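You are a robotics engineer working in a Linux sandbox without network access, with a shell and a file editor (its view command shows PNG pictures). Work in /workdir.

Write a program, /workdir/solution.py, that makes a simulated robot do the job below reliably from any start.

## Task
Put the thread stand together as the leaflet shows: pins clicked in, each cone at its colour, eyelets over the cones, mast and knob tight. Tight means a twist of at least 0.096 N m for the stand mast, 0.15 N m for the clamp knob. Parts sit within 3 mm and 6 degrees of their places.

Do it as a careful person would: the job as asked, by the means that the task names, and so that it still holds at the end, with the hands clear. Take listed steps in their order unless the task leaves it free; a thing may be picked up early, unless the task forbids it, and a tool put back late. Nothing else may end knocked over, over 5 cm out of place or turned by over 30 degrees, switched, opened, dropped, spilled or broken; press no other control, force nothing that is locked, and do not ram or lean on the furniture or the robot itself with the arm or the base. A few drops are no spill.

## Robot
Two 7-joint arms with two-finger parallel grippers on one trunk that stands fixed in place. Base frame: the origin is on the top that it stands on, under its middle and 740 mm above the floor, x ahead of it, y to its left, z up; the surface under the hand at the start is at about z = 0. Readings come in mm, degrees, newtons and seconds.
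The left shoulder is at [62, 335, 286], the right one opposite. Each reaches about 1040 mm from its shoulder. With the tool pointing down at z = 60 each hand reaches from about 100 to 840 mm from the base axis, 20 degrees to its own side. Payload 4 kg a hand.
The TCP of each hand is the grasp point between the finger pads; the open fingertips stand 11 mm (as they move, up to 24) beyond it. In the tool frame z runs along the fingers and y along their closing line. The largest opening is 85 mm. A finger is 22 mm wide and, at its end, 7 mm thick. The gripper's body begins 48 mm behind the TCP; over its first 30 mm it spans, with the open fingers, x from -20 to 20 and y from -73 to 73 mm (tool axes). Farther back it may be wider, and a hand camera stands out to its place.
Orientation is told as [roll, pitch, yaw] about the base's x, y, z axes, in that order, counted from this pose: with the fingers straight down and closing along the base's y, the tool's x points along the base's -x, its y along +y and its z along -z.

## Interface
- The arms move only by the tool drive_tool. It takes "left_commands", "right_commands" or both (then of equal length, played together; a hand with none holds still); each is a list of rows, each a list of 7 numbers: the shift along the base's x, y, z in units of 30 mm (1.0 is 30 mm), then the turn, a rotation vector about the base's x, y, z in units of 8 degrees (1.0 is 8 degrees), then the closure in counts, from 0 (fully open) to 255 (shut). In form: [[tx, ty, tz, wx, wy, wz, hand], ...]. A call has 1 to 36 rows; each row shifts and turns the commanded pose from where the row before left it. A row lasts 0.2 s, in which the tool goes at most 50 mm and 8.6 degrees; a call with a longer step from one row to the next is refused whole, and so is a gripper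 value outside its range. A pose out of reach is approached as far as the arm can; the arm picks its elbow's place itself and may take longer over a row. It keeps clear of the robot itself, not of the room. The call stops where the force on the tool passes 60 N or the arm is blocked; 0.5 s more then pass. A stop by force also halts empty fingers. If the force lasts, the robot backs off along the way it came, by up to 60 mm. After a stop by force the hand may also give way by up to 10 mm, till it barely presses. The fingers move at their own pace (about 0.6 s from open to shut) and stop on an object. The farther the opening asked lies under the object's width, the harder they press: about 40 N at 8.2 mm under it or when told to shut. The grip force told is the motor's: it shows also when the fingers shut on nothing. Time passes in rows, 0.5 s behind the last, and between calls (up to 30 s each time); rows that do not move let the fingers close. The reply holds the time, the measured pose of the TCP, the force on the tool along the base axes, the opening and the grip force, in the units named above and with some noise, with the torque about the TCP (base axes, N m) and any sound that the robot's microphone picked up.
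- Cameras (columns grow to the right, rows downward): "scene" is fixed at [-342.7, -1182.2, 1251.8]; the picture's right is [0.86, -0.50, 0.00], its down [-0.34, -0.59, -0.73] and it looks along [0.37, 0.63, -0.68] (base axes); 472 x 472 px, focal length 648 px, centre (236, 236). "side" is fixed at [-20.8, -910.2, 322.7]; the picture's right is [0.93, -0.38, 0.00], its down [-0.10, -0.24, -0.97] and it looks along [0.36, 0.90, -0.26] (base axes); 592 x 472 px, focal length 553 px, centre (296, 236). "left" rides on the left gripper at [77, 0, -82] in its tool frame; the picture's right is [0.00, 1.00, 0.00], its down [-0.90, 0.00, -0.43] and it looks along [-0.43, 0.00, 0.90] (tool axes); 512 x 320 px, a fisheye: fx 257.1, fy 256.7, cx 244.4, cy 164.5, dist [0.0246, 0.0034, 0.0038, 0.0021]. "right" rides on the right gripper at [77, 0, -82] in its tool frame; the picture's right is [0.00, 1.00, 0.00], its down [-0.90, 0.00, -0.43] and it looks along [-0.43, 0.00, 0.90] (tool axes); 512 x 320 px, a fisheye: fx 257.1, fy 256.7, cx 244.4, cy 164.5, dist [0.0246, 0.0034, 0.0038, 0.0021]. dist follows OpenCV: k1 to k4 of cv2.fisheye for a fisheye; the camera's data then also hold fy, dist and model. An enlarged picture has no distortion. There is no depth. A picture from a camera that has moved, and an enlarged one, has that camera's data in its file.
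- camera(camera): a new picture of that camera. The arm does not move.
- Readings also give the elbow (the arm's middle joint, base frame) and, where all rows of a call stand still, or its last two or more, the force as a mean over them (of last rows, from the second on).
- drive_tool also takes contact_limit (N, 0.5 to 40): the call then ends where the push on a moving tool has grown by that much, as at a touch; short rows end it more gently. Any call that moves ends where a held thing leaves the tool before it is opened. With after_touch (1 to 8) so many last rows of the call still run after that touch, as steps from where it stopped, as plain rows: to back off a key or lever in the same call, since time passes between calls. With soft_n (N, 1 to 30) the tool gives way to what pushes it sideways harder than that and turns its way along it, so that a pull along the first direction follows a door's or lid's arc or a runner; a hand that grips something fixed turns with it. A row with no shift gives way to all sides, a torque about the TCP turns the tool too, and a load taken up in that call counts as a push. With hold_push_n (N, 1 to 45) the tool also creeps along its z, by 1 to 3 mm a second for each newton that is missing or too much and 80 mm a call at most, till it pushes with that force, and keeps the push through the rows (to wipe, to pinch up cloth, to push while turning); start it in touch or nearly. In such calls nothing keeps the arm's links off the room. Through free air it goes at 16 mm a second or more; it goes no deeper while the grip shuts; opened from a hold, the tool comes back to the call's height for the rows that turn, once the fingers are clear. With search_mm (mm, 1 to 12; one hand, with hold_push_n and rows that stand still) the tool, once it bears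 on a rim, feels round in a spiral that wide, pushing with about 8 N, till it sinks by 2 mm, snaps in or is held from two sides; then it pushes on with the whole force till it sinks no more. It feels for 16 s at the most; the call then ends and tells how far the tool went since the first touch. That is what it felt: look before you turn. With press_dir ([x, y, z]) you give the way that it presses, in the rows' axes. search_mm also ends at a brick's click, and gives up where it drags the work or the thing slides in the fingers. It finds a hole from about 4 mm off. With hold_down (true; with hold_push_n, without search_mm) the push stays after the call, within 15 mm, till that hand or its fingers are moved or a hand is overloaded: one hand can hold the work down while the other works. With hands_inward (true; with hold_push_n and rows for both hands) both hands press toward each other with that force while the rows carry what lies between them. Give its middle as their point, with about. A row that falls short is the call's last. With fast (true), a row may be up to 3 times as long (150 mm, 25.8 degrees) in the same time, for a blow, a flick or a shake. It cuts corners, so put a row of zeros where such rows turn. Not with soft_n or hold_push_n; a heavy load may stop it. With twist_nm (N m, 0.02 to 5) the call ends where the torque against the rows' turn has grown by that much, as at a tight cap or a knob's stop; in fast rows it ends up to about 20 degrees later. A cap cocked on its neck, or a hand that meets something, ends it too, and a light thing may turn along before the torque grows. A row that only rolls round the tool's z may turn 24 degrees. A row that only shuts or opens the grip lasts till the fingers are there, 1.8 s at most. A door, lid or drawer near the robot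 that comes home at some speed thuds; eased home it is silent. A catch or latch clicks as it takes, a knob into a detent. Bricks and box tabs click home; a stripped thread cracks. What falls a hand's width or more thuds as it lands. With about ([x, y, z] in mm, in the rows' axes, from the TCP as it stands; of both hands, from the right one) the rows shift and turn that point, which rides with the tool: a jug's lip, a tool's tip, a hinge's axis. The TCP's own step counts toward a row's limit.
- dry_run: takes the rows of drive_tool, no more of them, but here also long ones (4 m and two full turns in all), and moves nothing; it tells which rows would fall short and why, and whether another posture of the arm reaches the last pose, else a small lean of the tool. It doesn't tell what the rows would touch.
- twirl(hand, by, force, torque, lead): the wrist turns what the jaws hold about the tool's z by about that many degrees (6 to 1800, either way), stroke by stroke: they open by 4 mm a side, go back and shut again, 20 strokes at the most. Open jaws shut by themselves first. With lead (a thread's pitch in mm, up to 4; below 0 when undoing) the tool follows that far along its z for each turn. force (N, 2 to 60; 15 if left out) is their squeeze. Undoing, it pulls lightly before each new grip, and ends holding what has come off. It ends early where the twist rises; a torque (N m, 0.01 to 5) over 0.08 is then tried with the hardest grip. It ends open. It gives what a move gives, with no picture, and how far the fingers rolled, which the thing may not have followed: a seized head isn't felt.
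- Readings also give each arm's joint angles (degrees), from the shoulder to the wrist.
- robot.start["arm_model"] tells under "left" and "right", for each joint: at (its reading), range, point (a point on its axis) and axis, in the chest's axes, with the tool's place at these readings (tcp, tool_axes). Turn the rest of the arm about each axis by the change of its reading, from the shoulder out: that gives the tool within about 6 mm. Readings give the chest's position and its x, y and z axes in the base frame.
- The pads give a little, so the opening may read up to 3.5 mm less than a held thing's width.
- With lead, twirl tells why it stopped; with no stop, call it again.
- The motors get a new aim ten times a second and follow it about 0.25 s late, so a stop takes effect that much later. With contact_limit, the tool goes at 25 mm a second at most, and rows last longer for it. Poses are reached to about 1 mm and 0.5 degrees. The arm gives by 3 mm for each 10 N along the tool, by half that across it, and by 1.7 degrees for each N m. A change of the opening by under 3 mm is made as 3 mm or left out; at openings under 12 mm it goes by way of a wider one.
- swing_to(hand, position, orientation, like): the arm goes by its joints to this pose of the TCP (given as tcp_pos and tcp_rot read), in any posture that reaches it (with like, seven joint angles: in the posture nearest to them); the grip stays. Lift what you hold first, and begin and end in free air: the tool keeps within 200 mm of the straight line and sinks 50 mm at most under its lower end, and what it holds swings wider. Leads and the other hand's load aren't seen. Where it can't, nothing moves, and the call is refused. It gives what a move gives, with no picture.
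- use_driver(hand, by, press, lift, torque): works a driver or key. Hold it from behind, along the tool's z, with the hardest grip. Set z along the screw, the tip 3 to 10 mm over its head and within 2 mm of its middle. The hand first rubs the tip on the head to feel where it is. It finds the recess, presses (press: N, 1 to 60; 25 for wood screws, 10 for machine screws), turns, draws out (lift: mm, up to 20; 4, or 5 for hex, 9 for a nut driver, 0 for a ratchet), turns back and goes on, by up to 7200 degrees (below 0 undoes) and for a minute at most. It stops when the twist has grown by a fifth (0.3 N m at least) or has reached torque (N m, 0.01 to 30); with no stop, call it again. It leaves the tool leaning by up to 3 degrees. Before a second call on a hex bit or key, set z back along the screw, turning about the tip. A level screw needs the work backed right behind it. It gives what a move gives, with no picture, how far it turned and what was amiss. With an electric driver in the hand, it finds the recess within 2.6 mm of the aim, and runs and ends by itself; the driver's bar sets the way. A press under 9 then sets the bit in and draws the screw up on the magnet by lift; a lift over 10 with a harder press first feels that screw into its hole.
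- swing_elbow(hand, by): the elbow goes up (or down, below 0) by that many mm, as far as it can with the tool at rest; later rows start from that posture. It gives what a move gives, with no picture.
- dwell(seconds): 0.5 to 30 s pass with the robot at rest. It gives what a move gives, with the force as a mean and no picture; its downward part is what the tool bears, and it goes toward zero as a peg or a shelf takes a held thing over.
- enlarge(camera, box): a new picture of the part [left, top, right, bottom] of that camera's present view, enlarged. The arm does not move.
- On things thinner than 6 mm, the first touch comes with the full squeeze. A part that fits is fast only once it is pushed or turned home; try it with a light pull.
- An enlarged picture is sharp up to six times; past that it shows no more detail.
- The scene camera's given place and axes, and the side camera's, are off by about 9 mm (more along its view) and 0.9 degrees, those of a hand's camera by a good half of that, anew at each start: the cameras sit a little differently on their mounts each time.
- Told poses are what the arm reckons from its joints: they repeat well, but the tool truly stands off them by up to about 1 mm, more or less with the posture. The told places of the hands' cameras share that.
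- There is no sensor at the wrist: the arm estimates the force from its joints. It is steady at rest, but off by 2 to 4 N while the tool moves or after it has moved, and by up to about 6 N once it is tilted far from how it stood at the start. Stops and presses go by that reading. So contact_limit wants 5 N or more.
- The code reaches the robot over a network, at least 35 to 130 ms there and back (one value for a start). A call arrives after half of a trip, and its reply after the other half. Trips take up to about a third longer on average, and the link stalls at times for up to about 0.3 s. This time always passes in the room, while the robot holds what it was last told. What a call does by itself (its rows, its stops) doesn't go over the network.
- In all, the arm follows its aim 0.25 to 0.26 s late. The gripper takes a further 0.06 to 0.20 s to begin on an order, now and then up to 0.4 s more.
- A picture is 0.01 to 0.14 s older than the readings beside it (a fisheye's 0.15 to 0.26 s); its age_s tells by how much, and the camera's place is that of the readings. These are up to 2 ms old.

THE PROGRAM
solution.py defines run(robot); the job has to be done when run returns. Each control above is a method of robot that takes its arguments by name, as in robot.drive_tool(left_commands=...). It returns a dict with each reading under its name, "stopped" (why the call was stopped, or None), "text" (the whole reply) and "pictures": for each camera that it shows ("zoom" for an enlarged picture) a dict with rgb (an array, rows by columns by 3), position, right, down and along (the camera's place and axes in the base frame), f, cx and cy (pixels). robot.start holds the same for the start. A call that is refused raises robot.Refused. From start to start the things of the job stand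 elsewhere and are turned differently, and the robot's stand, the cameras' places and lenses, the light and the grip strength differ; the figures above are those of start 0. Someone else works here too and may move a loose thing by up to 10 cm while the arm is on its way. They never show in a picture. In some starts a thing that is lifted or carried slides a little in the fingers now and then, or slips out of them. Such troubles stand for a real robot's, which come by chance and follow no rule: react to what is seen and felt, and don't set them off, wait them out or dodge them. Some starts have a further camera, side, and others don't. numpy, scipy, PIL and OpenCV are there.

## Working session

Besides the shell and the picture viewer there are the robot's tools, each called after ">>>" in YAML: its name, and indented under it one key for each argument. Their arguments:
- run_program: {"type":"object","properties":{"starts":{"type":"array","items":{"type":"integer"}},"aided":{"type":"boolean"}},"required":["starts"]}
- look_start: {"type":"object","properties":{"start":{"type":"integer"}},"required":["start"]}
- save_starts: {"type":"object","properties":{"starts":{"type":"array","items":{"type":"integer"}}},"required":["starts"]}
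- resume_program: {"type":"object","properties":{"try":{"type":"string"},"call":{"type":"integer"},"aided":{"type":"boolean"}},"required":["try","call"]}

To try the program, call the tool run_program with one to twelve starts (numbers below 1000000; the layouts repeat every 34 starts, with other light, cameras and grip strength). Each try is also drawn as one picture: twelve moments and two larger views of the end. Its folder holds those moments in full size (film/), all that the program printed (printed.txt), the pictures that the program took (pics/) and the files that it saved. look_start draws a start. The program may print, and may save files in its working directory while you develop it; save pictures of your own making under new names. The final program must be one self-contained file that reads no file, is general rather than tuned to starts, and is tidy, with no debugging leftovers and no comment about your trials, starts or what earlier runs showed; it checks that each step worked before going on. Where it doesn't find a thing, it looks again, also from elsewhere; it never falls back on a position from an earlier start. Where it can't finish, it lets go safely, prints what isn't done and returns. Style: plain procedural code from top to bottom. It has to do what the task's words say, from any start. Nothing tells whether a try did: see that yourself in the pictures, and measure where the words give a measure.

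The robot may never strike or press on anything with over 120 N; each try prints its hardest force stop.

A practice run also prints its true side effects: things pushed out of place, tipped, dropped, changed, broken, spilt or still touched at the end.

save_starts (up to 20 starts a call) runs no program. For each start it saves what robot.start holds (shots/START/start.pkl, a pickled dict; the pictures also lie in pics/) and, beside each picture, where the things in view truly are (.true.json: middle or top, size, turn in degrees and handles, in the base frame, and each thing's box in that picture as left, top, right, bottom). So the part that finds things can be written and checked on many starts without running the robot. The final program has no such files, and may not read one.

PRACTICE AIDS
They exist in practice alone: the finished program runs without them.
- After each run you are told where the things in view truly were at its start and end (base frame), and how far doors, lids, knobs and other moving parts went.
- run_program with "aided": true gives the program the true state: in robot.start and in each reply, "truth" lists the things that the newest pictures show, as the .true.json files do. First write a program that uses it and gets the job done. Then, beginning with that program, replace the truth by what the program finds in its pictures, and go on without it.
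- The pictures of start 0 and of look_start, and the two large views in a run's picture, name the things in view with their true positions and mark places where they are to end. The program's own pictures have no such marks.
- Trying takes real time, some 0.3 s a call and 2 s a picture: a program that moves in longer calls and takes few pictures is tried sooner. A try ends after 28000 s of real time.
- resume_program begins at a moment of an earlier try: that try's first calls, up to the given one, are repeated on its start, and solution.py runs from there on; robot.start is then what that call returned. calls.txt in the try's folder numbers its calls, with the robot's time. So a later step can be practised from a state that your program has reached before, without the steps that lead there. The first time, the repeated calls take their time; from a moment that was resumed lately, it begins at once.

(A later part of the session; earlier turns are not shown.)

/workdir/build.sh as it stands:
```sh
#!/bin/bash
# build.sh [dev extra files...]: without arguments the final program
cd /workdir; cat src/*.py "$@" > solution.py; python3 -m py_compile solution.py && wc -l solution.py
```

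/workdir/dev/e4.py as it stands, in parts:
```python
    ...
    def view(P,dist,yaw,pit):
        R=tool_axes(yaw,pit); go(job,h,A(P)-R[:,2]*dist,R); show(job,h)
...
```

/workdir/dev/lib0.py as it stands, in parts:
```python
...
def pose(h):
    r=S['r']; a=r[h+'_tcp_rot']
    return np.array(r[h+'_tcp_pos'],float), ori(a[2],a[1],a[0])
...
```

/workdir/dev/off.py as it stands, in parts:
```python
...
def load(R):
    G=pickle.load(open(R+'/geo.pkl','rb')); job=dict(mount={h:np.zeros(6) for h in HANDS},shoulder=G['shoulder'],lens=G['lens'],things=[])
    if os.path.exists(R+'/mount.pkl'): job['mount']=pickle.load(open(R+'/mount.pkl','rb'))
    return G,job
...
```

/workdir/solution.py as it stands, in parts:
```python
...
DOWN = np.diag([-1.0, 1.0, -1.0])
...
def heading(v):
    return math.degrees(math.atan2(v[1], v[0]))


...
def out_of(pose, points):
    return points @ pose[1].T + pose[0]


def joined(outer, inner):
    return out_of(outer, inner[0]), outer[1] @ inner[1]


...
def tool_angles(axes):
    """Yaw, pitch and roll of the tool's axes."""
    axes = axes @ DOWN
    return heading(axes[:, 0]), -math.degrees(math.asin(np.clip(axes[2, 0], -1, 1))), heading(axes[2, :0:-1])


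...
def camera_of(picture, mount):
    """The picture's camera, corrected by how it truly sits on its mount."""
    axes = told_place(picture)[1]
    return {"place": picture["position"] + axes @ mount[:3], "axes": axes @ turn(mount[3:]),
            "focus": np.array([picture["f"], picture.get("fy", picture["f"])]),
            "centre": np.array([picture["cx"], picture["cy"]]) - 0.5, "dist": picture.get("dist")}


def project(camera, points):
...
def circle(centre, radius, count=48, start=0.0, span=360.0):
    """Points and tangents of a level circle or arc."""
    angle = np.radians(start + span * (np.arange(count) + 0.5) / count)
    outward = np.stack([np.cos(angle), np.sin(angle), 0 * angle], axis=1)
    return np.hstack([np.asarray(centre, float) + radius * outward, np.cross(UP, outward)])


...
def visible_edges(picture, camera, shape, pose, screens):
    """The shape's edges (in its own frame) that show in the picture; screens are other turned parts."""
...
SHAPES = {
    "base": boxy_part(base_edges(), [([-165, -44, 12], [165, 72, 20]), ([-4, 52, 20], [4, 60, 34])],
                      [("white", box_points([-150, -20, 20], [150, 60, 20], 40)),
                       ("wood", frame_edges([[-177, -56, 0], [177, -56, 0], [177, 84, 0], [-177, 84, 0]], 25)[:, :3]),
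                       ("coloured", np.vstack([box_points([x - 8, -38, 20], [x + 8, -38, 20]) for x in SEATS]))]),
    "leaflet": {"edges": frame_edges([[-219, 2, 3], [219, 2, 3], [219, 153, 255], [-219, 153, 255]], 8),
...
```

```bash
cd /workdir && cat src/70_handle.py src/80_steps.py
```

```text
def close_on(job, hand, thing):
    """Shut the fingers. Tells whether they have met a thing of the right width; if not, they open again."""
    grip = grip_of(thing)
    reply = set_opening(job, hand, grip["shut"])
    if abs(reply[hand + "_opening"] - grip["width"]) < 3.0 + 0.12 * grip["width"] and reply[hand + "_gripper_force"] > 0.7:
        return True
    set_opening(job, hand, grip["open"])
    return False


def pick(job, hand, thing, poses):
    """Take a thing, with a look at it from afar and one from close by, and lift it clear."""
    was, least = thing["pose"], 0.45 if thing["pose"][1][2, 2] > 0.999 else 0.3
    job["closure"][hand] = closure_for(grip_of(thing)["open"])
    travel(job, hand, poses[-1])
    for width, rises in ((4.0 if thing["on"] == "rack" else 9.0, (32.0, 12.0)), (2.5, (12.0, 0.0))):
        look_at(job, hand, thing, width, least)
        grasp = joined(thing["pose"], relative(was, poses[0]))
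        touched = lead(job, hand, [shifted(grasp, rise * UP) for rise in rises], step=5.0, still=REST, contact_limit=8.0)
        if touched and tool_pose(job, hand)[0][2] > grasp[0][2] + 2.0:
            break
        settle(job, hand, shifted(grasp, rises[-1] * UP + touched * UP))
    place, axes = held_as(thing, tool_pose(job, hand))
    if tool_pose(job, hand)[0][2] > grasp[0][2] + 2.5 or not close_on(job, hand, thing):
        thing["on"] = None
        job["shunned"][hand].append(grasp)
        nudge(job, hand, 60.0 * UP, step=15.0)
        raise Mishap(f"the fingers did not get round the {thing['kind']}")
    thing.update(on=hand, pose=(place * [1, 0, 1], axes))
    nudge(job, hand, 32.0 * UP, step=6.0)
    lead(job, hand, [shifted(grasp, LIFT * UP)], step=20.0, still=2)
    measure_grip(job, hand)


def put_down(job, hand):
    """Set the held thing down on a free spot of the table, where it has to be sought afresh."""
    thing = held_by(job, hand)
    for _ in range(2):
        poses, _ = plan_place(job, hand, thing, thing["pose"], None)
        if poses is None:
            raise Mishap(f"there is no place to put the {thing['kind']} down")
        make_room(job, hand, poses)
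        travel(job, hand, poses[-1])
        measure_grip(job, hand)
    lead(job, hand, [shifted(poses[0], -2.0 * UP)], step=4.0, still=1, contact_limit=6.0)
    thing.update(pose=pose_of(job, thing), on=None)
    set_opening(job, hand, grip_of(thing)["open"])
    lead(job, hand, [poses[-1]], step=10.0)


def step_aside(job, hand, thing, over, centre):
    """A shift from the pose over a point, away from the camera's side, after which nothing in the hand hides that point."""
    shape, toward = SHAPES[thing["kind"]], unit(over[1][:, 0] * [1, 1, 0])
    extent, points = (shape["solid"] @ joined(over, thing["pose"])[1].T @ toward).max(), centre + ring(8.0, 0.0)
    for distance in np.arange(11.0, 60.0, 5.0):
        tool = shifted(over, 6.0 * UP - (extent + distance) * toward)
        eye, held = hand_camera(job, hand, tool)["place"], joined(tool, thing["pose"])
        hidden = hidden_by_fingers({"tool": tool, "opening": job["now"][hand + "_opening"]}, points, eye).any()
        if not hidden and not ("round" in shape and hidden_by_part(shape["profile"], into(held, points), into(held, eye), 1.0).any()):
            break
    return tool[0] - over[0]


def bring_over(job, hand, thing, seat):
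    """Carry the held thing to its seat, and measure the seat and the grip. Gives the thing's pose as it meets the entry."""
    grip = grip_of(thing)
    poses, _ = plan_place(job, hand, thing, thing["pose"], seat)
    planned = relative(job["base"]["pose"], joined(poses[-1], thing["pose"]))
    make_room(job, hand, poses)
    travel(job, hand, poses[-1])
    look_at(job, hand, job["base"], 9.0, 0.4)
    measure_grip(job, hand)
    entry = joined(job["base"]["pose"], (np.r_[seat[:2], grip["entry"]], planned[1]))
    high = holding_pose(joined(job["base"]["pose"], planned), thing["pose"])
    if not grip["ring"]:
        lead(job, hand, [high], step=15.0)
        return entry
    over = holding_pose(shifted(entry, HOVER * UP), thing["pose"])
    beside = step_aside(job, hand, thing, over, entry[0])
    lead(job, hand, [shifted(high, beside), shifted(over, beside)], step=20.0, still=REST)
    found = find_ring(job, hand, entry[0], grip["ring"], 4.0)
    entry = entry if found is None else (found, entry[1])
    lead(job, hand, [holding_pose(shifted(entry, (HOVER + 6.0) * UP), thing["pose"])], step=15.0)
    return entry


def thread_on(job, hand, thing, entry):
    """Lower the held thing till it has entered. Where it meets a rim, try gently a little to the side."""
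    for aside in np.vstack([np.zeros(3), ring(1.5, 0, 3), -ring(1.5, 0, 3), ring(3.0, 0, 8)]):
        start = holding_pose(shifted(entry, aside + HOVER * UP), thing["pose"])
        lead(job, hand, [start], step=10.0, still=2)
        settle(job, hand, start, thing["pose"][0])
        nudge(job, hand, -(HOVER + grip_of(thing)["dip"]) * UP, step=1.0, still=2, contact_limit=5.0)
        if thing["kind"] == "pad":
            measure_grip(job, hand)
        sunk = entry[0][2] - pose_of(job, thing)[0][2]
        if sunk > 3.0:
            return
        nudge(job, hand, (sunk + HOVER) * UP)
        if thing["kind"] == "pad" and thing["pose"][0][2] < 2.0:
            put_down(job, hand)
            break
    raise Mishap(f"the {thing['kind']} does not go on")


def let_go(job, hand, thing, seat):
    """Open the fingers round a seated thing and draw them up clear of it."""
    thing.update(on="stand", pose=upright(*seat))
    nudge(job, hand, max(0.0, tool_pose(job, hand)[0][2] - aimed_pose(job, hand)[0][2]) * UP, contact_limit=40.0)
    set_opening(job, hand, grip_of(thing)["open"] - 4.0)
    top = max(grip_of(thing)["entry"], seat[2] + SHAPES[thing["kind"]]["blocks"][:, 5].max())
    nudge(job, hand, (top + 60.0 - aimed_pose(job, hand)[0][2]) * UP, step=15.0, still=REST)


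def reach_in(job, hands, options, opening, without):
    """Bring the handiest of some empty hands to a pose at the stand, after a look at the base.

    Each option lists that pose and the approach to it. Gives the hand and the option's poses as corrected."""
    choices = [(*easiest(job, hand, options, opening, obstacles(job, without, None if len(hands) > 1 else other(hand)), BASE_TOP), hand) for hand in hands]
    poses, _, hand = min(choices, key=lambda entry: entry[1])
    if poses is None:
        raise Mishap("no hand gets to its place at the stand")
    if len(hands) > 1:
        ease_arm(job, hand)
        make_room(job, hand, poses)
    job["closure"][hand], was = closure_for(opening), job["base"]["pose"]
    travel(job, hand, poses[-1])
    look_at(job, hand, job["base"], 6.0, 0.3)
    poses = [joined(job["base"]["pose"], relative(was, pose)) for pose in poses]
    if lead(job, hand, poses[::-1], step=5.0, still=2, contact_limit=8.0):
        job["shunned"][hand].append(poses[0])
        raise Mishap(f"the {hand} hand met something at the stand")
    settle(job, hand, poses[0])
    return hand, poses


def part_at(job, kind, seat):
    return next((thing for thing in seated(job, seat) if thing["kind"] == kind), None)


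def take_part(job, kind, seat):
    """Get a part of a kind into a hand so that it can go to its seat, if need be by way of a better spot on the table.

    Gives that part, or the one that turns out to be at the seat already."""
    for _ in range(4):
        if job["base"]["on"] is None:
            find_again(job, job["base"])
        parts = [thing for thing in job["things"] if thing["kind"] == kind and thing["on"] != "stand"]
        for thing in parts:
            if thing["on"] in HANDS and plan_place(job, thing["on"], thing, thing["pose"], seat)[0]:
                return thing
            if thing["on"] in HANDS:
                put_down(job, thing["on"])
            if thing["on"] is None and (thing["pose"] is not None or all(part["on"] is None for part in parts)):
                find_again(job, thing, seat)
        if part_at(job, kind, seat):
            return part_at(job, kind, seat)
        for goal in (seat, None):
            _, hand, picking, placing, thing = min(((*plan(job, thing, goal), thing) for thing in parts if thing["on"]), key=lambda entry: entry[0])
            if hand:
                break
        else:
            raise Mishap(f"no hand can take the {kind}")
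        ease_arm(job, hand)
        make_room(job, hand, picking + placing)
        pick(job, hand, thing, picking)
        if goal is None:
            put_down(job, hand)
    raise Mishap(f"the {kind} cannot be brought to its seat")


def fetch(job, kind, seat):
    """Start a part of a kind into its seat. Gives the hand that still holds it (None if it was there before) and the part."""
    thing = part_at(job, kind, seat) or take_part(job, kind, seat)
    if thing["on"] == "stand":
        return None, thing
    hand = thing["on"]
    entry = bring_over(job, hand, thing, seat)
    job["heard"] = ""
    thread_on(job, hand, thing, entry)
    return hand, thing


def push_home(job, hand, lowest):
    """Press down in short pushes till a click is heard, the push is hard, or the tool is at its lowest. Tells of the click."""
    for _ in range(24):
        if "snap" in job["heard"] or job["now"][hand + "_force"][2] > 50.0 or tool_pose(job, hand)[0][2] < lowest:
            break
        nudge(job, hand, -3.0 * UP, step=1.0, contact_limit=30.0)
    if "snap" in job["heard"]:
        nudge(job, hand, -1.5 * UP, step=1.0, contact_limit=30.0)
    return "snap" in job["heard"]


def click_pin(job, seat):
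    """Push a pin in as it is held; if it does not click so, press on its top with the shut fingertips."""
    hand, pin = fetch(job, "pin", seat)
    if hand:
        pin["fast"] = push_home(job, hand, 55.0)
        let_go(job, hand, pin, seat)
    if pin.get("fast"):
        return
    home = out_of(job["base"]["pose"], np.r_[seat[:2], PIN_TOP + fingertip(0.0)])
    options = [[(home + rise * UP, tool_axes(yaw)) for rise in (9.0, 80.0)] for yaw in np.arange(0.0, 360.0, 15.0)]
    hand, poses = reach_in(job, HANDS, options, 0.0, [pin])
    job["heard"] = ""
    clicked = push_home(job, hand, poses[0][0][2] - 14.0)
    above_home = tool_pose(job, hand)[0][2] - poses[0][0][2] + 9.0
    lead(job, hand, [poses[-1]], step=15.0)
    pin["fast"] = clicked or abs(above_home) < 1.5
    if not pin["fast"] and above_home < 0.0:
        pin.update(pose=pose_of(job, pin), on=None)
    if not pin["fast"]:
        raise Mishap("the pin does not click in")


def stack_part(job, kind, seat):
    """Lower a pad, an insert or a cone along its pin, which may lean a little, and let it go."""
    hand, thing = fetch(job, kind, seat)
    if hand:
        foot, now = out_of(job["base"]["pose"], seat + shortfall(thing, thing["pose"], seat) * UP), pose_of(job, thing)[0]
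        share = np.interp(foot[2], [0.0, PIN_TOP], [0.7, 0.0])
        nudge(job, hand, (foot - now) * [share, share, 1.0], step=5.0, still=1, contact_limit=6.0)
        let_go(job, hand, thing, seat)
        confirm(job, hand, thing)


def hold_screw(job, kind, seat):
    """Have a screwed part on its thread and a hand squarely round it, taking it anew if need be. Gives the hand and the part."""
    hand, thing = fetch(job, kind, seat)
    grip, resting = grip_of(thing), seat + SCREWS[kind]["thread"] * UP
    if hand:
        nudge(job, hand, -6.0 * UP, step=1.0, contact_limit=6.0)
        slid = thing["pose"][0][2] - (grip["contact"] - grip["depth"] + fingertip(grip["width"]))
        if abs(level_pitch(thing["pose"])) < 2.0 and abs(slid) < 4.0:
            thing.update(on="stand", pose=upright(*resting))
            return hand, thing
        let_go(job, hand, thing, resting)
    if not thing.get("fast"):
        thing["pose"] = upright(*resting)
    hand, _ = reach_in(job, HANDS, [way[:2] for way in pick_options(job, thing, 0.0)[0][1]], grip["open"], seated(job, seat))
    if not close_on(job, hand, thing):
        thing.update(pose=pose_of(job, thing), on=None)
        raise Mishap(f"the {kind} is not on its thread")
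    return hand, thing


def twirl(job, hand, thing, by):
    screw = SCREWS[thing["kind"]]
    reply = call(job, "twirl", hand=hand, by=by, force=20, torque=screw["torque"] * (1.0 if by > 0 else 2.0), lead=math.copysign(screw["lead"], by))
    job["aim"][hand], job["closure"][hand] = None, closure_for(reply[hand + "_opening"])
    thing["turned"] = thing.get("turned", 0.0) + math.copysign(reply["fingers rolled"], by)
    return reply["stopped"] or ""


def screw_tight(job, hand, thing):
    """Turn a part till the twist has risen to its torque, and try again if that comes before the end of its thread."""
    screw, early = SCREWS[thing["kind"]], 0
    for _ in range(8):
        stopped = twirl(job, hand, thing, 900)
        early += "torque" in stopped
        if "torque" in stopped and (thing["turned"] > 330.0 * screw["thread"] / screw["lead"] or early == 3):
            thing["fast"] = True
            return
        if stopped and "torque" not in stopped:
            break
    raise Mishap(f"the {thing['kind']} does not get tight")


def screw_mast(job, seat):
    hand, mast = hold_screw(job, "mast", seat)
    screw_tight(job, hand, mast)
    let_go(job, hand, mast, seat)


def measure_bar(job, hand, bar):
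    """How far the guide bar is turned from its place over the cones, in degrees."""
    look_at(job, hand, job["base"], 6.0, 0.3)
    askew = heading(confirm(job, hand, bar)[1][:, 0])
    bar["pose"] = upright(*bar["pose"][0], askew)
    return askew


def lay_bar(job, seat):
    hand, bar = fetch(job, "bar", seat)
    if hand:
        nudge(job, hand, (out_of(job["base"]["pose"], seat)[2] - 1.0 - pose_of(job, bar)[0][2]) * UP, step=2.0, contact_limit=6.0)
        let_go(job, hand, bar, seat)
        measure_bar(job, hand, bar)


def fork_options(bar):
    """Ways to straddle an end of the guide bar with the fingers: for each the tool's pose at the bar and drawn back."""
    options = []
    for end, pitch in itertools.product((-1, 1), (-50.0, -45.0, -55.0, -40.0, -60.0)):
        axes = bar[1] @ tool_axes(90.0 + 90.0 * end, pitch)
        pose = (out_of(bar, np.array([80.0 * end, -42.65, -7.0])) - axes @ [11.0, 0.0, fingertip(FORK)], axes)
        options.append([pose, shifted(pose, 45.0 * UP - 20.0 * axes[:, 2])])
    return options


def clamp_bar(job, seat):
    """Tighten the knob while the other hand keeps the guide bar from turning with it, and see that the bar is square."""
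    hand, knob = hold_screw(job, "knob", seat)
    bar, helper = part_at(job, "bar", seat), other(hand)
    job["shunned"][hand].append(tool_pose(job, hand))
    _, poses = reach_in(job, [helper], fork_options(pose_of(job, bar)), FORK + 24.0, seated(job, seat))
    set_opening(job, helper, FORK)
    if knob.get("fast"):
        twirl(job, hand, knob, -90)
    was, bar["pose"] = pose_of(job, bar), upright(*bar["pose"][0], bar.get("allowance", 0.0))
    poses = [joined(pose_of(job, bar), relative(was, pose)) for pose in poses]
    lead(job, helper, poses[:1], step=2.0, still=2, contact_limit=8.0)
    screw_tight(job, hand, knob)
    set_opening(job, helper, FORK + 24.0)
    lead(job, helper, poses[1:], step=10.0)
    let_go(job, hand, knob, seat)
    make_room(job, hand, [tool_pose(job, hand)])
    askew = measure_bar(job, hand, bar)
    bar["allowance"] = float(np.clip(bar.get("allowance", 0.0) - askew, -4.0, 4.0))
    if abs(askew) > 1.5:
        raise Mishap(f"the guide bar is {askew:.1f} degrees askew")


def steps(job):
    """The leaflet's steps in their order: what each is called, what does it and with which arguments."""
    marks = list(zip(job["colours"], SEATS))
    return ([(f"the pin at the {colour} mark", click_pin, [np.array([x, 0, 5.0])]) for colour, x in marks]
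            + [(f"the {kind} at the {colour} mark", stack_part, [kind, np.array([x, 0, z])])
               for kind, z in (("pad", BASE_TOP), ("insert", 29.0)) for colour, x in marks]
            + [(f"the {colour} cone", stack_part, [colour + " cone", np.array([x, 0, 29.0])]) for colour, x in marks]
            + [(f"the {name}", action, [np.array([0, 56.0, z])])
               for name, action, z in (("mast", screw_mast, BASE_TOP), ("guide bar", lay_bar, 220.0), ("knob", clamp_bar, 230.0))])


def new_job(robot):
    start = robot.start
    kinds = ["base", "leaflet", "rack", "bar", *(colour + " cone" for colour in COLOURS), *["pad"] * 4, *["insert"] * 4, "knob", *["pin"] * 4, "mast"]
    things = [{"kind": kind, "on": None, "pose": None} for kind in kinds]
    job = {"robot": robot, "now": start, "things": things, "base": things[0], "walls": [], "heard": "", "overviews": 0,
           "aim": {hand: None for hand in HANDS}, "closure": {hand: 0.0 for hand in HANDS}, "shunned": {hand: [] for hand in HANDS},
           "mount": {hand: np.zeros(6) for hand in HANDS}, "shoulder": {}, "mirror": {}, "lens": {}}
    for hand in HANDS:
        points = start["arm_model"][hand]["point"]
        job["shoulder"][hand] = np.array([*points[0][:2], points[1][2]]) + start["chest position"]
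        job["mirror"][hand] = np.where(np.arange(7) % 2, 1.0, -np.sign(start["arm_model"][hand]["axis"][0][2]))
        job["lens"][hand] = take_picture(job, hand)
    return job


def loosen_grips(job):
    """Open fingers that carry nothing but are still shut, so that they take nothing along."""
    for hand in HANDS:
        if not held_by(job, hand) and (job["now"][hand + "_gripper_force"] > 0.7 or job["now"][hand + "_opening"] < 20.0):
            set_opening(job, hand, min(85.0, job["now"][hand + "_opening"] + 20.0))


def attempt(job, name, action, arguments, tries=6):
    """Do a step, and go on from where it stands when something goes wrong. Tells whether it is done."""
    job["shunned"] = {hand: [] for hand in HANDS}
    for _ in range(tries):
        try:
            loosen_grips(job)
            action(job, *arguments)
            return True
        except Mishap as mishap:
            print(f"{name}: {mishap}")
    return False


def park(job, hand):
    """Put down whatever is still held and take the hand well clear."""
    if held_by(job, hand):
        put_down(job, hand)
    home = from_polar(job, hand, 0.0, 290.0, 780.0)
    make_room(job, hand, [home])
    travel(job, hand, home)


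def run(robot):
    job = new_job(robot)
    raise_hands(job)
    if not any(attempt(job, "the first look", survey, [variant], 1) for variant in range(3)):
        print("not done: any of it, for the parts were not found")
        return
    work = steps(job)
    while work and attempt(job, *work[0]):
        work.pop(0)
    for hand in HANDS:
        attempt(job, "clearing the hands", park, [hand], 3)
    if work:
        print("not done:", ", ".join(name for name, _, _ in work))


FORK = 12.8
SCREWS = {"mast": {"thread": 4.6, "lead": 1.25, "torque": 0.15}, "knob": {"thread": 5.3, "lead": 1.0, "torque": 0.23}}
```

```bash
cd /workdir && cat dev/harness3.py dev/res.py dev/L dev/sub.py; ls dev runs | head -150
```

```text
import sys,pickle,time,traceback
A=np.array; np.set_printoptions(suppress=True,precision=1,linewidth=200)
_run=run; J={}; N=[0]; CALLS=[0]; MISH=[]; _print=print
def print(*a):
    s=' '.join(str(x) for x in a); MISH.append(s); log('PRINT',s)
def log(*a): _print(f"[{CALLS[0]} {J['job']['now']['t'] if J else 0:.0f}]",*a,file=LOG)
def st(job,h):
    r=job['now']; return f"{h[0]} {A(r[h+'_tcp_pos'])} {A(r[h+'_tcp_rot'])} F{A(r[h+'_force'])} op {r[h+'_opening']}/{r[h+'_gripper_force']} q{[int(x) for x in r[h+'_joint angles']]}"
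_call=call
def call(job,control,**k):
    J['job']=job; r=_call(job,control,**k); CALLS[0]+=1
    extra=[l for l in r['text'].split('\n') if l.startswith(('heard','stopped','the ','fingers','strokes')) or 'reach' in l or 'short' in l]
    h=k.get('hand') or ('left' if 'left_commands' in k else 'right')
    if control not in('camera','enlarge') and (extra or 'contact_limit' in k or control!='drive_tool'): log('  ',control[:5],st(job,h),[e[:95] for e in extra])
    if r.get('truth'): J['truth']=r['truth']
    return r
def dump(job,pic,shape,pose,tag,screens=()):
    cam=camera_of(pic,job['mount'][pic['hand']]); e=visible_edges(pic,cam,shape,pose,screens); im=pic['rgb'].copy()
    for u,v in project(cam,out_of(pose,e[:,:3])): cv2.circle(im,(int(round(u*8)),int(round(v*8))),7,(0,255,0),-1,cv2.LINE_AA,3)
    cv2.imwrite(f'o{CALLS[0]:03d}_{tag}.jpg',im[...,::-1],[1,80])
def kind_of(shape): return next((k for k,s in SHAPES.items() if s is shape),'ring').split()[-1]
def slim(p): return {k:v for k,v in p.items() if k!='slopes'}
_fit=fit_on_table
def fit_on_table(job,pictures,shape,pose,width,screens=()):
    p2,s=_fit(job,pictures,shape,pose,width,screens)
    if len(pictures)==1:
        log('fit',kind_of(shape),p2[0],f'{heading(p2[1][:,0]):.1f} d',p2[0]-pose[0],f'share {s:.2f}'); dump(job,pictures[0],shape,p2,kind_of(shape),screens)
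    return p2,s
_spot=spot
def spot(job,view,kind,taken):
    p,s=_spot(job,view,kind,taken); log('spot',kind,p[0][:2],f'{heading(p[1][:,0]):.1f} {s:.2f}'); return p,s
_view=table_view
def table_view(job,pictures,low,high):
    pickle.dump(dict(P=[slim(p) for p in pictures],mount=job['mount'],low=low,high=high,things=job['things'],shoulder=job['shoulder']),open(f'view{CALLS[0]:03d}.pkl','wb')); return _view(job,pictures,low,high)
_mount=fit_mount
def fit_mount(job,hand,pictures,base):
    r=_mount(job,hand,pictures,base); log('mount',hand,len(pictures),job['mount'][hand],r[0][0],f'{r[1]:.2f}'); return r
TN={'pad':'felt pad','insert':'cone insert','bar':'guide bar','cone':'thread cone','pin':'spool pin','mast':'mast','knob':'knob'}
def true_hold(job,hand,thing,tag):
    if 'truth' not in job['robot'].start: return
    pic=take_picture(job,hand,out_of(pose_of(job,thing),SHAPES[thing['kind']]['solid']),10)
    pickle.dump(dict(pic=slim(pic),mount=job['mount'],kind=thing['kind'],grip=thing['pose'],tag=tag),open(f'held{CALLS[0]:03d}.pkl','wb'))
    P=pose_of(job,thing); dump(job,pic,SHAPES[thing['kind']],P,'held')
    c=out_of(P,A([0,-25.75,5]) if thing['kind']=='bar' else A([0,0,SHAPES[thing['kind']]['blocks'][0,5]/2]))
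    T=[t for t in J.get('truth',[]) if TN[thing['kind'].split()[-1]] in t['name']]
    if T:
        t=min(T,key=lambda t:np.linalg.norm(t['centre']-c)); log('TRUE',tag,thing['kind'],'off in tool',(t['centre']-c)@tool_pose(job,hand)[1],'tilt',t['tilt'])
_pick=pick
def pick(job,hand,thing,poses):
    log('PICK',thing['kind'],hand,thing['pose'][0],'yaw,pitch',A(tool_angles(poses[0][1])[:2])); _pick(job,hand,thing,poses); log('  picked',st(job,hand),'grip',thing['pose'][0]); true_hold(job,hand,thing,'lifted')
_bring=bring_over
def bring_over(job,hand,thing,seat):
    r=_bring(job,hand,thing,seat); log('  over',r[0][0],'release',r[1][0]); true_hold(job,hand,thing,'over'); return r
_let=let_go
def let_go(job,hand,thing,seat):
    _let(job,hand,thing,seat)
    if 'truth' in job['robot'].start:
        P=pose_of(job,thing); pic=take_picture(job,hand,out_of(P,SHAPES[thing['kind']]['solid']),15); dump(job,pic,SHAPES[thing['kind']],P,'left',screens_for(job,thing))
        pickle.dump(dict(pic=slim(pic),mount=job['mount'],kind=thing['kind'],pose=P,screens=screens_for(job,thing)),open(f'left{CALLS[0]:03d}.pkl','wb'))
_attempt=attempt
def attempt(job,name,action,arguments):
    log('=====',name); pickle.dump(dict({k:v for k,v in job.items() if k!='robot'},now={k:v for k,v in job['now'].items() if k not in('pictures','truth')},step=name),open(f'job{CALLS[0]:03d}.pkl','wb')); return _attempt(job,name,action,arguments)
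def run(robot):
    global LOG
    LOG=open('log.txt','w',buffering=1); t0=time.time()
    try: (dev_run if 'dev_run' in globals() else _run)(robot)
    except Exception: log(traceback.format_exc()); MISH.append(traceback.format_exc()[-300:])
    _print('; '.join(MISH)[:600],f'real {time.time()-t0:.0f}')


def load_job(robot, cands):
    r=robot.dwell(seconds=0.5); best=None
    for tr,c in cands:
        for l in open(f'/workdir/runs/{tr}/log.txt'):
            if l.startswith(f'[{c} ') and '=====' in l:
                job=pickle.load(open(f'/workdir/runs/{tr}/job{c:03d}.pkl','rb'))
                d=abs(float(l.split()[1][:-1])-r['t'])+min(np.linalg.norm(job['aim'][h][0]-r[h+'_tcp_pos']) if job['aim'][h] else 5 for h in HANDS)
                if best is None or d<best[0]: best=(d,job,c,l.split('===== ')[1].strip())
    d,job,c,name=best; job.update(robot=robot,now=r); CALLS[0]=c+1; J['job']=job
    if 'mirror' not in job: job['mirror']={'left':np.ones(7),'right':A([-1,1,-1,1,-1,1,-1.])}
    log('resumed',name,d); return job,[s[0] for s in steps()].index(name)
#!/bin/bash
grep -v -E "spot|mount" /workdir/runs/$1/log.txt | sed -E "s/stopped in row ([0-9]+) \([a-z]+ hand\): the force on the tool changed by as much[^'\"]*/touch@\1/; s/ +/ /g; s/\[ /[/g" | cut -c1-${W:-190}
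def sub(p,a,b,n=1):
    p='/workdir/src/'+p if '/' not in p else '/workdir/'+p; s=open(p).read(); assert a in s,(p,a); open(p,'w').write(s.replace(a,b) if n==0 else s.replace(a,b,n))
def between(p,a,b,new):
    p='/workdir/src/'+p if '/' not in p else '/workdir/'+p; s=open(p).read(); i=s.index(a); j=s.index(b,i) if b else len(s); open(p,'w').write(s[:i]+new+s[j:])
dev:
L
c1.py
cal1.py
cal2.py
d0.py
d1.py
d2.py
d3.py
d4.py
d5.py
e1.py
e10.py
e11.py
e12.py
e13.py
e2.py
e3.py
e4.py
e5.py
e6.py
e7.py
e8.py
e9.py
g0.py
g1.py
g2.py
h1.py
h2.py
h3.py
h4.py
h5.py
harness0.py
harness1.py
harness2.py
harness3.py
l1.py
lay.py
lib0.py
lib1.py
m.py
mont.py
off.py
pk.py
res.py
sub.py
t1.py
t2.py
t3.py
t4.py
t5.py
t6.py
t7.py
t8.py
tr.py
v1.py
x1.py
x2.py

runs:
003_start0
004_start2
005_start0
006_start2
007_start2
008_start2
009_start2
010_start2
011_start2
012_start2
013_start2
014_start2
015_start2
016_start2
017_start2
018_start2
019_start0
019_start15
019_start29
019_start30
019_start35
019_start5
019_start52
019_start9
020_start2
020_start9
021_start2
021_start35
021_start9
022_start2
022_start35
022_start52
022_start9
023_start2
024_start1
024_start10
024_start11
024_start12
024_start13
024_start3
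024_start4
024_start6
024_start7
024_start8
025_start14
025_start17
025_start18
025_start19
025_start20
```

```bash
cd /workdir && cat > dev/harness4.py <<'EOF'


import sys,pickle,time,traceback
A=np.array; np.set_printoptions(suppress=True,precision=1,linewidth=200)
_run=run; J={}; N=[0]; CALLS=[0]; MISH=[]; _print=print
def print(*a):
    s=' '.join(str(x) for x in a); MISH.append(s); log('PRINT',s)
def log(*a): _print(f"[{CALLS[0]} {J['job']['now']['t'] if J else 0:.0f}]",*a,file=LOG)
def st(job,h):
    r=job['now']; return f"{h[0]} {A(r[h+'_tcp_pos'])} {A(r[h+'_tcp_rot'])} F{A(r[h+'_force'])} op {r[h+'_opening']}/{r[h+'_gripper_force']} q{[int(x) for x in r[h+'_joint angles']]}"
_call=call
def call(job,control,**k):
    J['job']=job; r=_call(job,control,**k); CALLS[0]+=1
    extra=[l for l in r['text'].split('\n') if l.startswith(('heard','stopped','the ','fingers','strokes')) or 'reach' in l or 'short' in l]
    h=k.get('hand') or ('left' if 'left_commands' in k else 'right')
    if control not in('camera','enlarge') and (extra or 'contact_limit' in k or control!='drive_tool'): log('  ',control[:5],st(job,h),[e[:95] for e in extra])
    if r.get('truth'): J['truth']=r['truth']
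    return r
def dump(job,pic,shape,pose,tag,screens=()):
    cam=camera_of(pic,job['mount'][pic['hand']]); e=visible_edges(pic,cam,shape,pose,screens); im=pic['rgb'].copy()
    for u,v in project(cam,out_of(pose,e[:,:3])): cv2.circle(im,(int(round(u*8)),int(round(v*8))),7,(0,255,0),-1,cv2.LINE_AA,3)
    cv2.imwrite(f'o{CALLS[0]:03d}_{tag}.jpg',im[...,::-1],[1,80])
def kind_of(shape): return next((k for k,s in SHAPES.items() if s is shape),'ring').split()[-1]
def slim(p): return {k:v for k,v in p.items() if k!='slopes'}
def tilt(p): return math.degrees(math.acos(np.clip(p[1][2,2],-1,1)))
_fit=fit_on_table
def fit_on_table(job,pictures,shape,pose,width,screens=()):
    p2,s=_fit(job,pictures,shape,pose,width,screens)
    if len(pictures)==1 and not J.get('quiet'):
        log('fit',kind_of(shape),p2[0],f'{heading(p2[1][:,0]):.1f} d',p2[0]-pose[0],f'share {s:.2f}'); dump(job,pictures[0],shape,p2,kind_of(shape),screens)
    return p2,s
_free=fit_freely
def fit_freely(job,pictures,shape,pose,width,screens=()):
    q=J.get('quiet'); J['quiet']=True; p2,s=_free(job,pictures,shape,pose,width,screens); J['quiet']=q
    if not q:
        log('free',kind_of(shape),p2[0],f'{heading(p2[1][:,0]):.1f} tilt {tilt(p2):.1f} d',p2[0]-pose[0],f'share {s:.2f}'); dump(job,pictures[0],shape,p2,'free',screens)
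        pickle.dump(dict(P=[slim(p) for p in pictures],mount=job['mount'],kind=next(k for k,v in SHAPES.items() if v is shape),pose=pose,screens=screens),open(f'free{CALLS[0]:03d}.pkl','wb'))
    return p2,s
_spot=spot
def spot(job,view,kind,taken,fallen=False):
    J['quiet']=True; t0=time.process_time(); p,s=_spot(job,view,kind,taken,fallen); J['quiet']=False
    log('SPOTF' if fallen else 'spot',kind,None if p is None else (p[0],round(heading(p[1][:,0])),round(tilt(p))),f'{s:.2f} cpu {time.process_time()-t0:.0f}')
    if fallen and p is not None and len(view['pictures'])<4: dump(job,view['pictures'][0],SHAPES[kind],p,'spot')
    return p,s
_view=table_view
def table_view(job,pictures,low,high,known=np.zeros((0,3))):
    pickle.dump(dict(P=[slim(p) for p in pictures],mount=job['mount'],low=low,high=high,known=known,things=job['things'],shoulder=job['shoulder']),open(f'view{CALLS[0]:03d}.pkl','wb')); return _view(job,pictures,low,high,known)
_mount=fit_mount
def fit_mount(job,hand,pictures,base):
    J['quiet']=True; r=_mount(job,hand,pictures,base); J['quiet']=False; log('mount',hand,len(pictures),job['mount'][hand],r[0][0],f'{r[1]:.2f}'); return r
TN={'pad':'felt pad','insert':'cone insert','bar':'guide bar','cone':'thread cone','pin':'spool pin','mast':'mast','knob':'knob'}
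_held=fit_held
def fit_held(job,pic,kind,grip):
    g,s=_held(job,pic,kind,grip); P=joined(pic['tool'],g); dump(job,pic,SHAPES[kind],P,'held')
    pickle.dump(dict(pic=slim(pic),mount=job['mount'],kind=kind,grip=grip),open(f'held{CALLS[0]:03d}.pkl','wb'))
    c=out_of(P,A([0,-25.75,5]) if kind=='bar' else A([0,0,SHAPES[kind]['blocks'][0,5]/2])); tr=''
    T=[t for t in J.get('truth',[]) if TN[kind.split()[-1]] in t['name']]
    if T:
        t=min(T,key=lambda t:np.linalg.norm(t['centre']-c)); tr=f"true off {(t['centre']-c)@pic['tool'][1]} tilt {t['tilt']}"
    log('held',kind,g[0],'d',g[0]-grip[0],f'tilt {tilt(P):.1f} share {s:.2f}',tr); return g,s
_pick=pick
def pick(job,hand,thing,poses):
    log('PICK',thing['kind'],hand,thing['pose'][0],'yaw,pitch',A(tool_angles(poses[0][1])[:2])); _pick(job,hand,thing,poses); log('  picked',st(job,hand))
_plan=plan
def plan(job,thing,seat):
    t0=time.process_time(); r=_plan(job,thing,seat); log('plan',thing['kind'],'table' if seat is None else 'seat',f'{r[0]:.1f}',r[1],f'cpu {time.process_time()-t0:.0f}'); return r
_bring=bring_over
def bring_over(job,hand,thing,seat):
    r=_bring(job,hand,thing,seat); log('  over',r[0]); return r
_put=put_down
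def put_down(job,hand):
    log('PUT DOWN',hand); _put(job,hand)
_again=find_again
def find_again(job,thing,seat=None):
    log('FIND AGAIN',thing['kind']); _again(job,thing,seat); log('  found',thing['on'],thing['pose'][0],round(tilt(thing['pose'])))
_bar=measure_bar
def measure_bar(job,hand,bar):
    a=_bar(job,hand,bar); T={t['name']:t for t in J.get('truth',[])}
    log('BAR askew',round(a,2),[(n,t.get('turn'),t.get('tilt')) for n,t in T.items() if 'guide' in n or 'base' in n]); return a
_attempt=attempt
def attempt(job,name,action,arguments,tries=6):
    log('=====',name); pickle.dump(dict({k:v for k,v in job.items() if k!='robot'},now={k:v for k,v in job['now'].items() if k not in('pictures','truth')},step=name),open(f'job{CALLS[0]:03d}.pkl','wb')); return _attempt(job,name,action,arguments,tries)
def run(robot):
    global LOG
    LOG=open('log.txt','w',buffering=1); t0=time.time()
    try: (dev_run if 'dev_run' in globals() else _run)(robot)
    except Exception: log(traceback.format_exc()); MISH.append(traceback.format_exc()[-300:])
    _print('; '.join(MISH)[:500],f'real {time.time()-t0:.0f}')
EOF
sed -i 's/steps()\]/steps(job)]/' dev/res.py
./build.sh dev/harness4.py; python3 -m pyflakes solution.py 2>/dev/null | head; python3 - <<'EOF'
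import json
d=json.load(open('/workdir/shots/1/pics/'+sorted(__import__('os').listdir('/workdir/shots/1/pics'))[0].split('.')[0]+'.true.json')) if 0 else None
import glob
f=glob.glob('/workdir/shots/1/**/*.true.json',recursive=True)[0]
print(json.load(open(f))[0] if isinstance(json.load(open(f)),list) else json.load(open(f)).keys())
EOF
```

```text
1796 solution.py
dict_keys(['time_s', 'things'])
```

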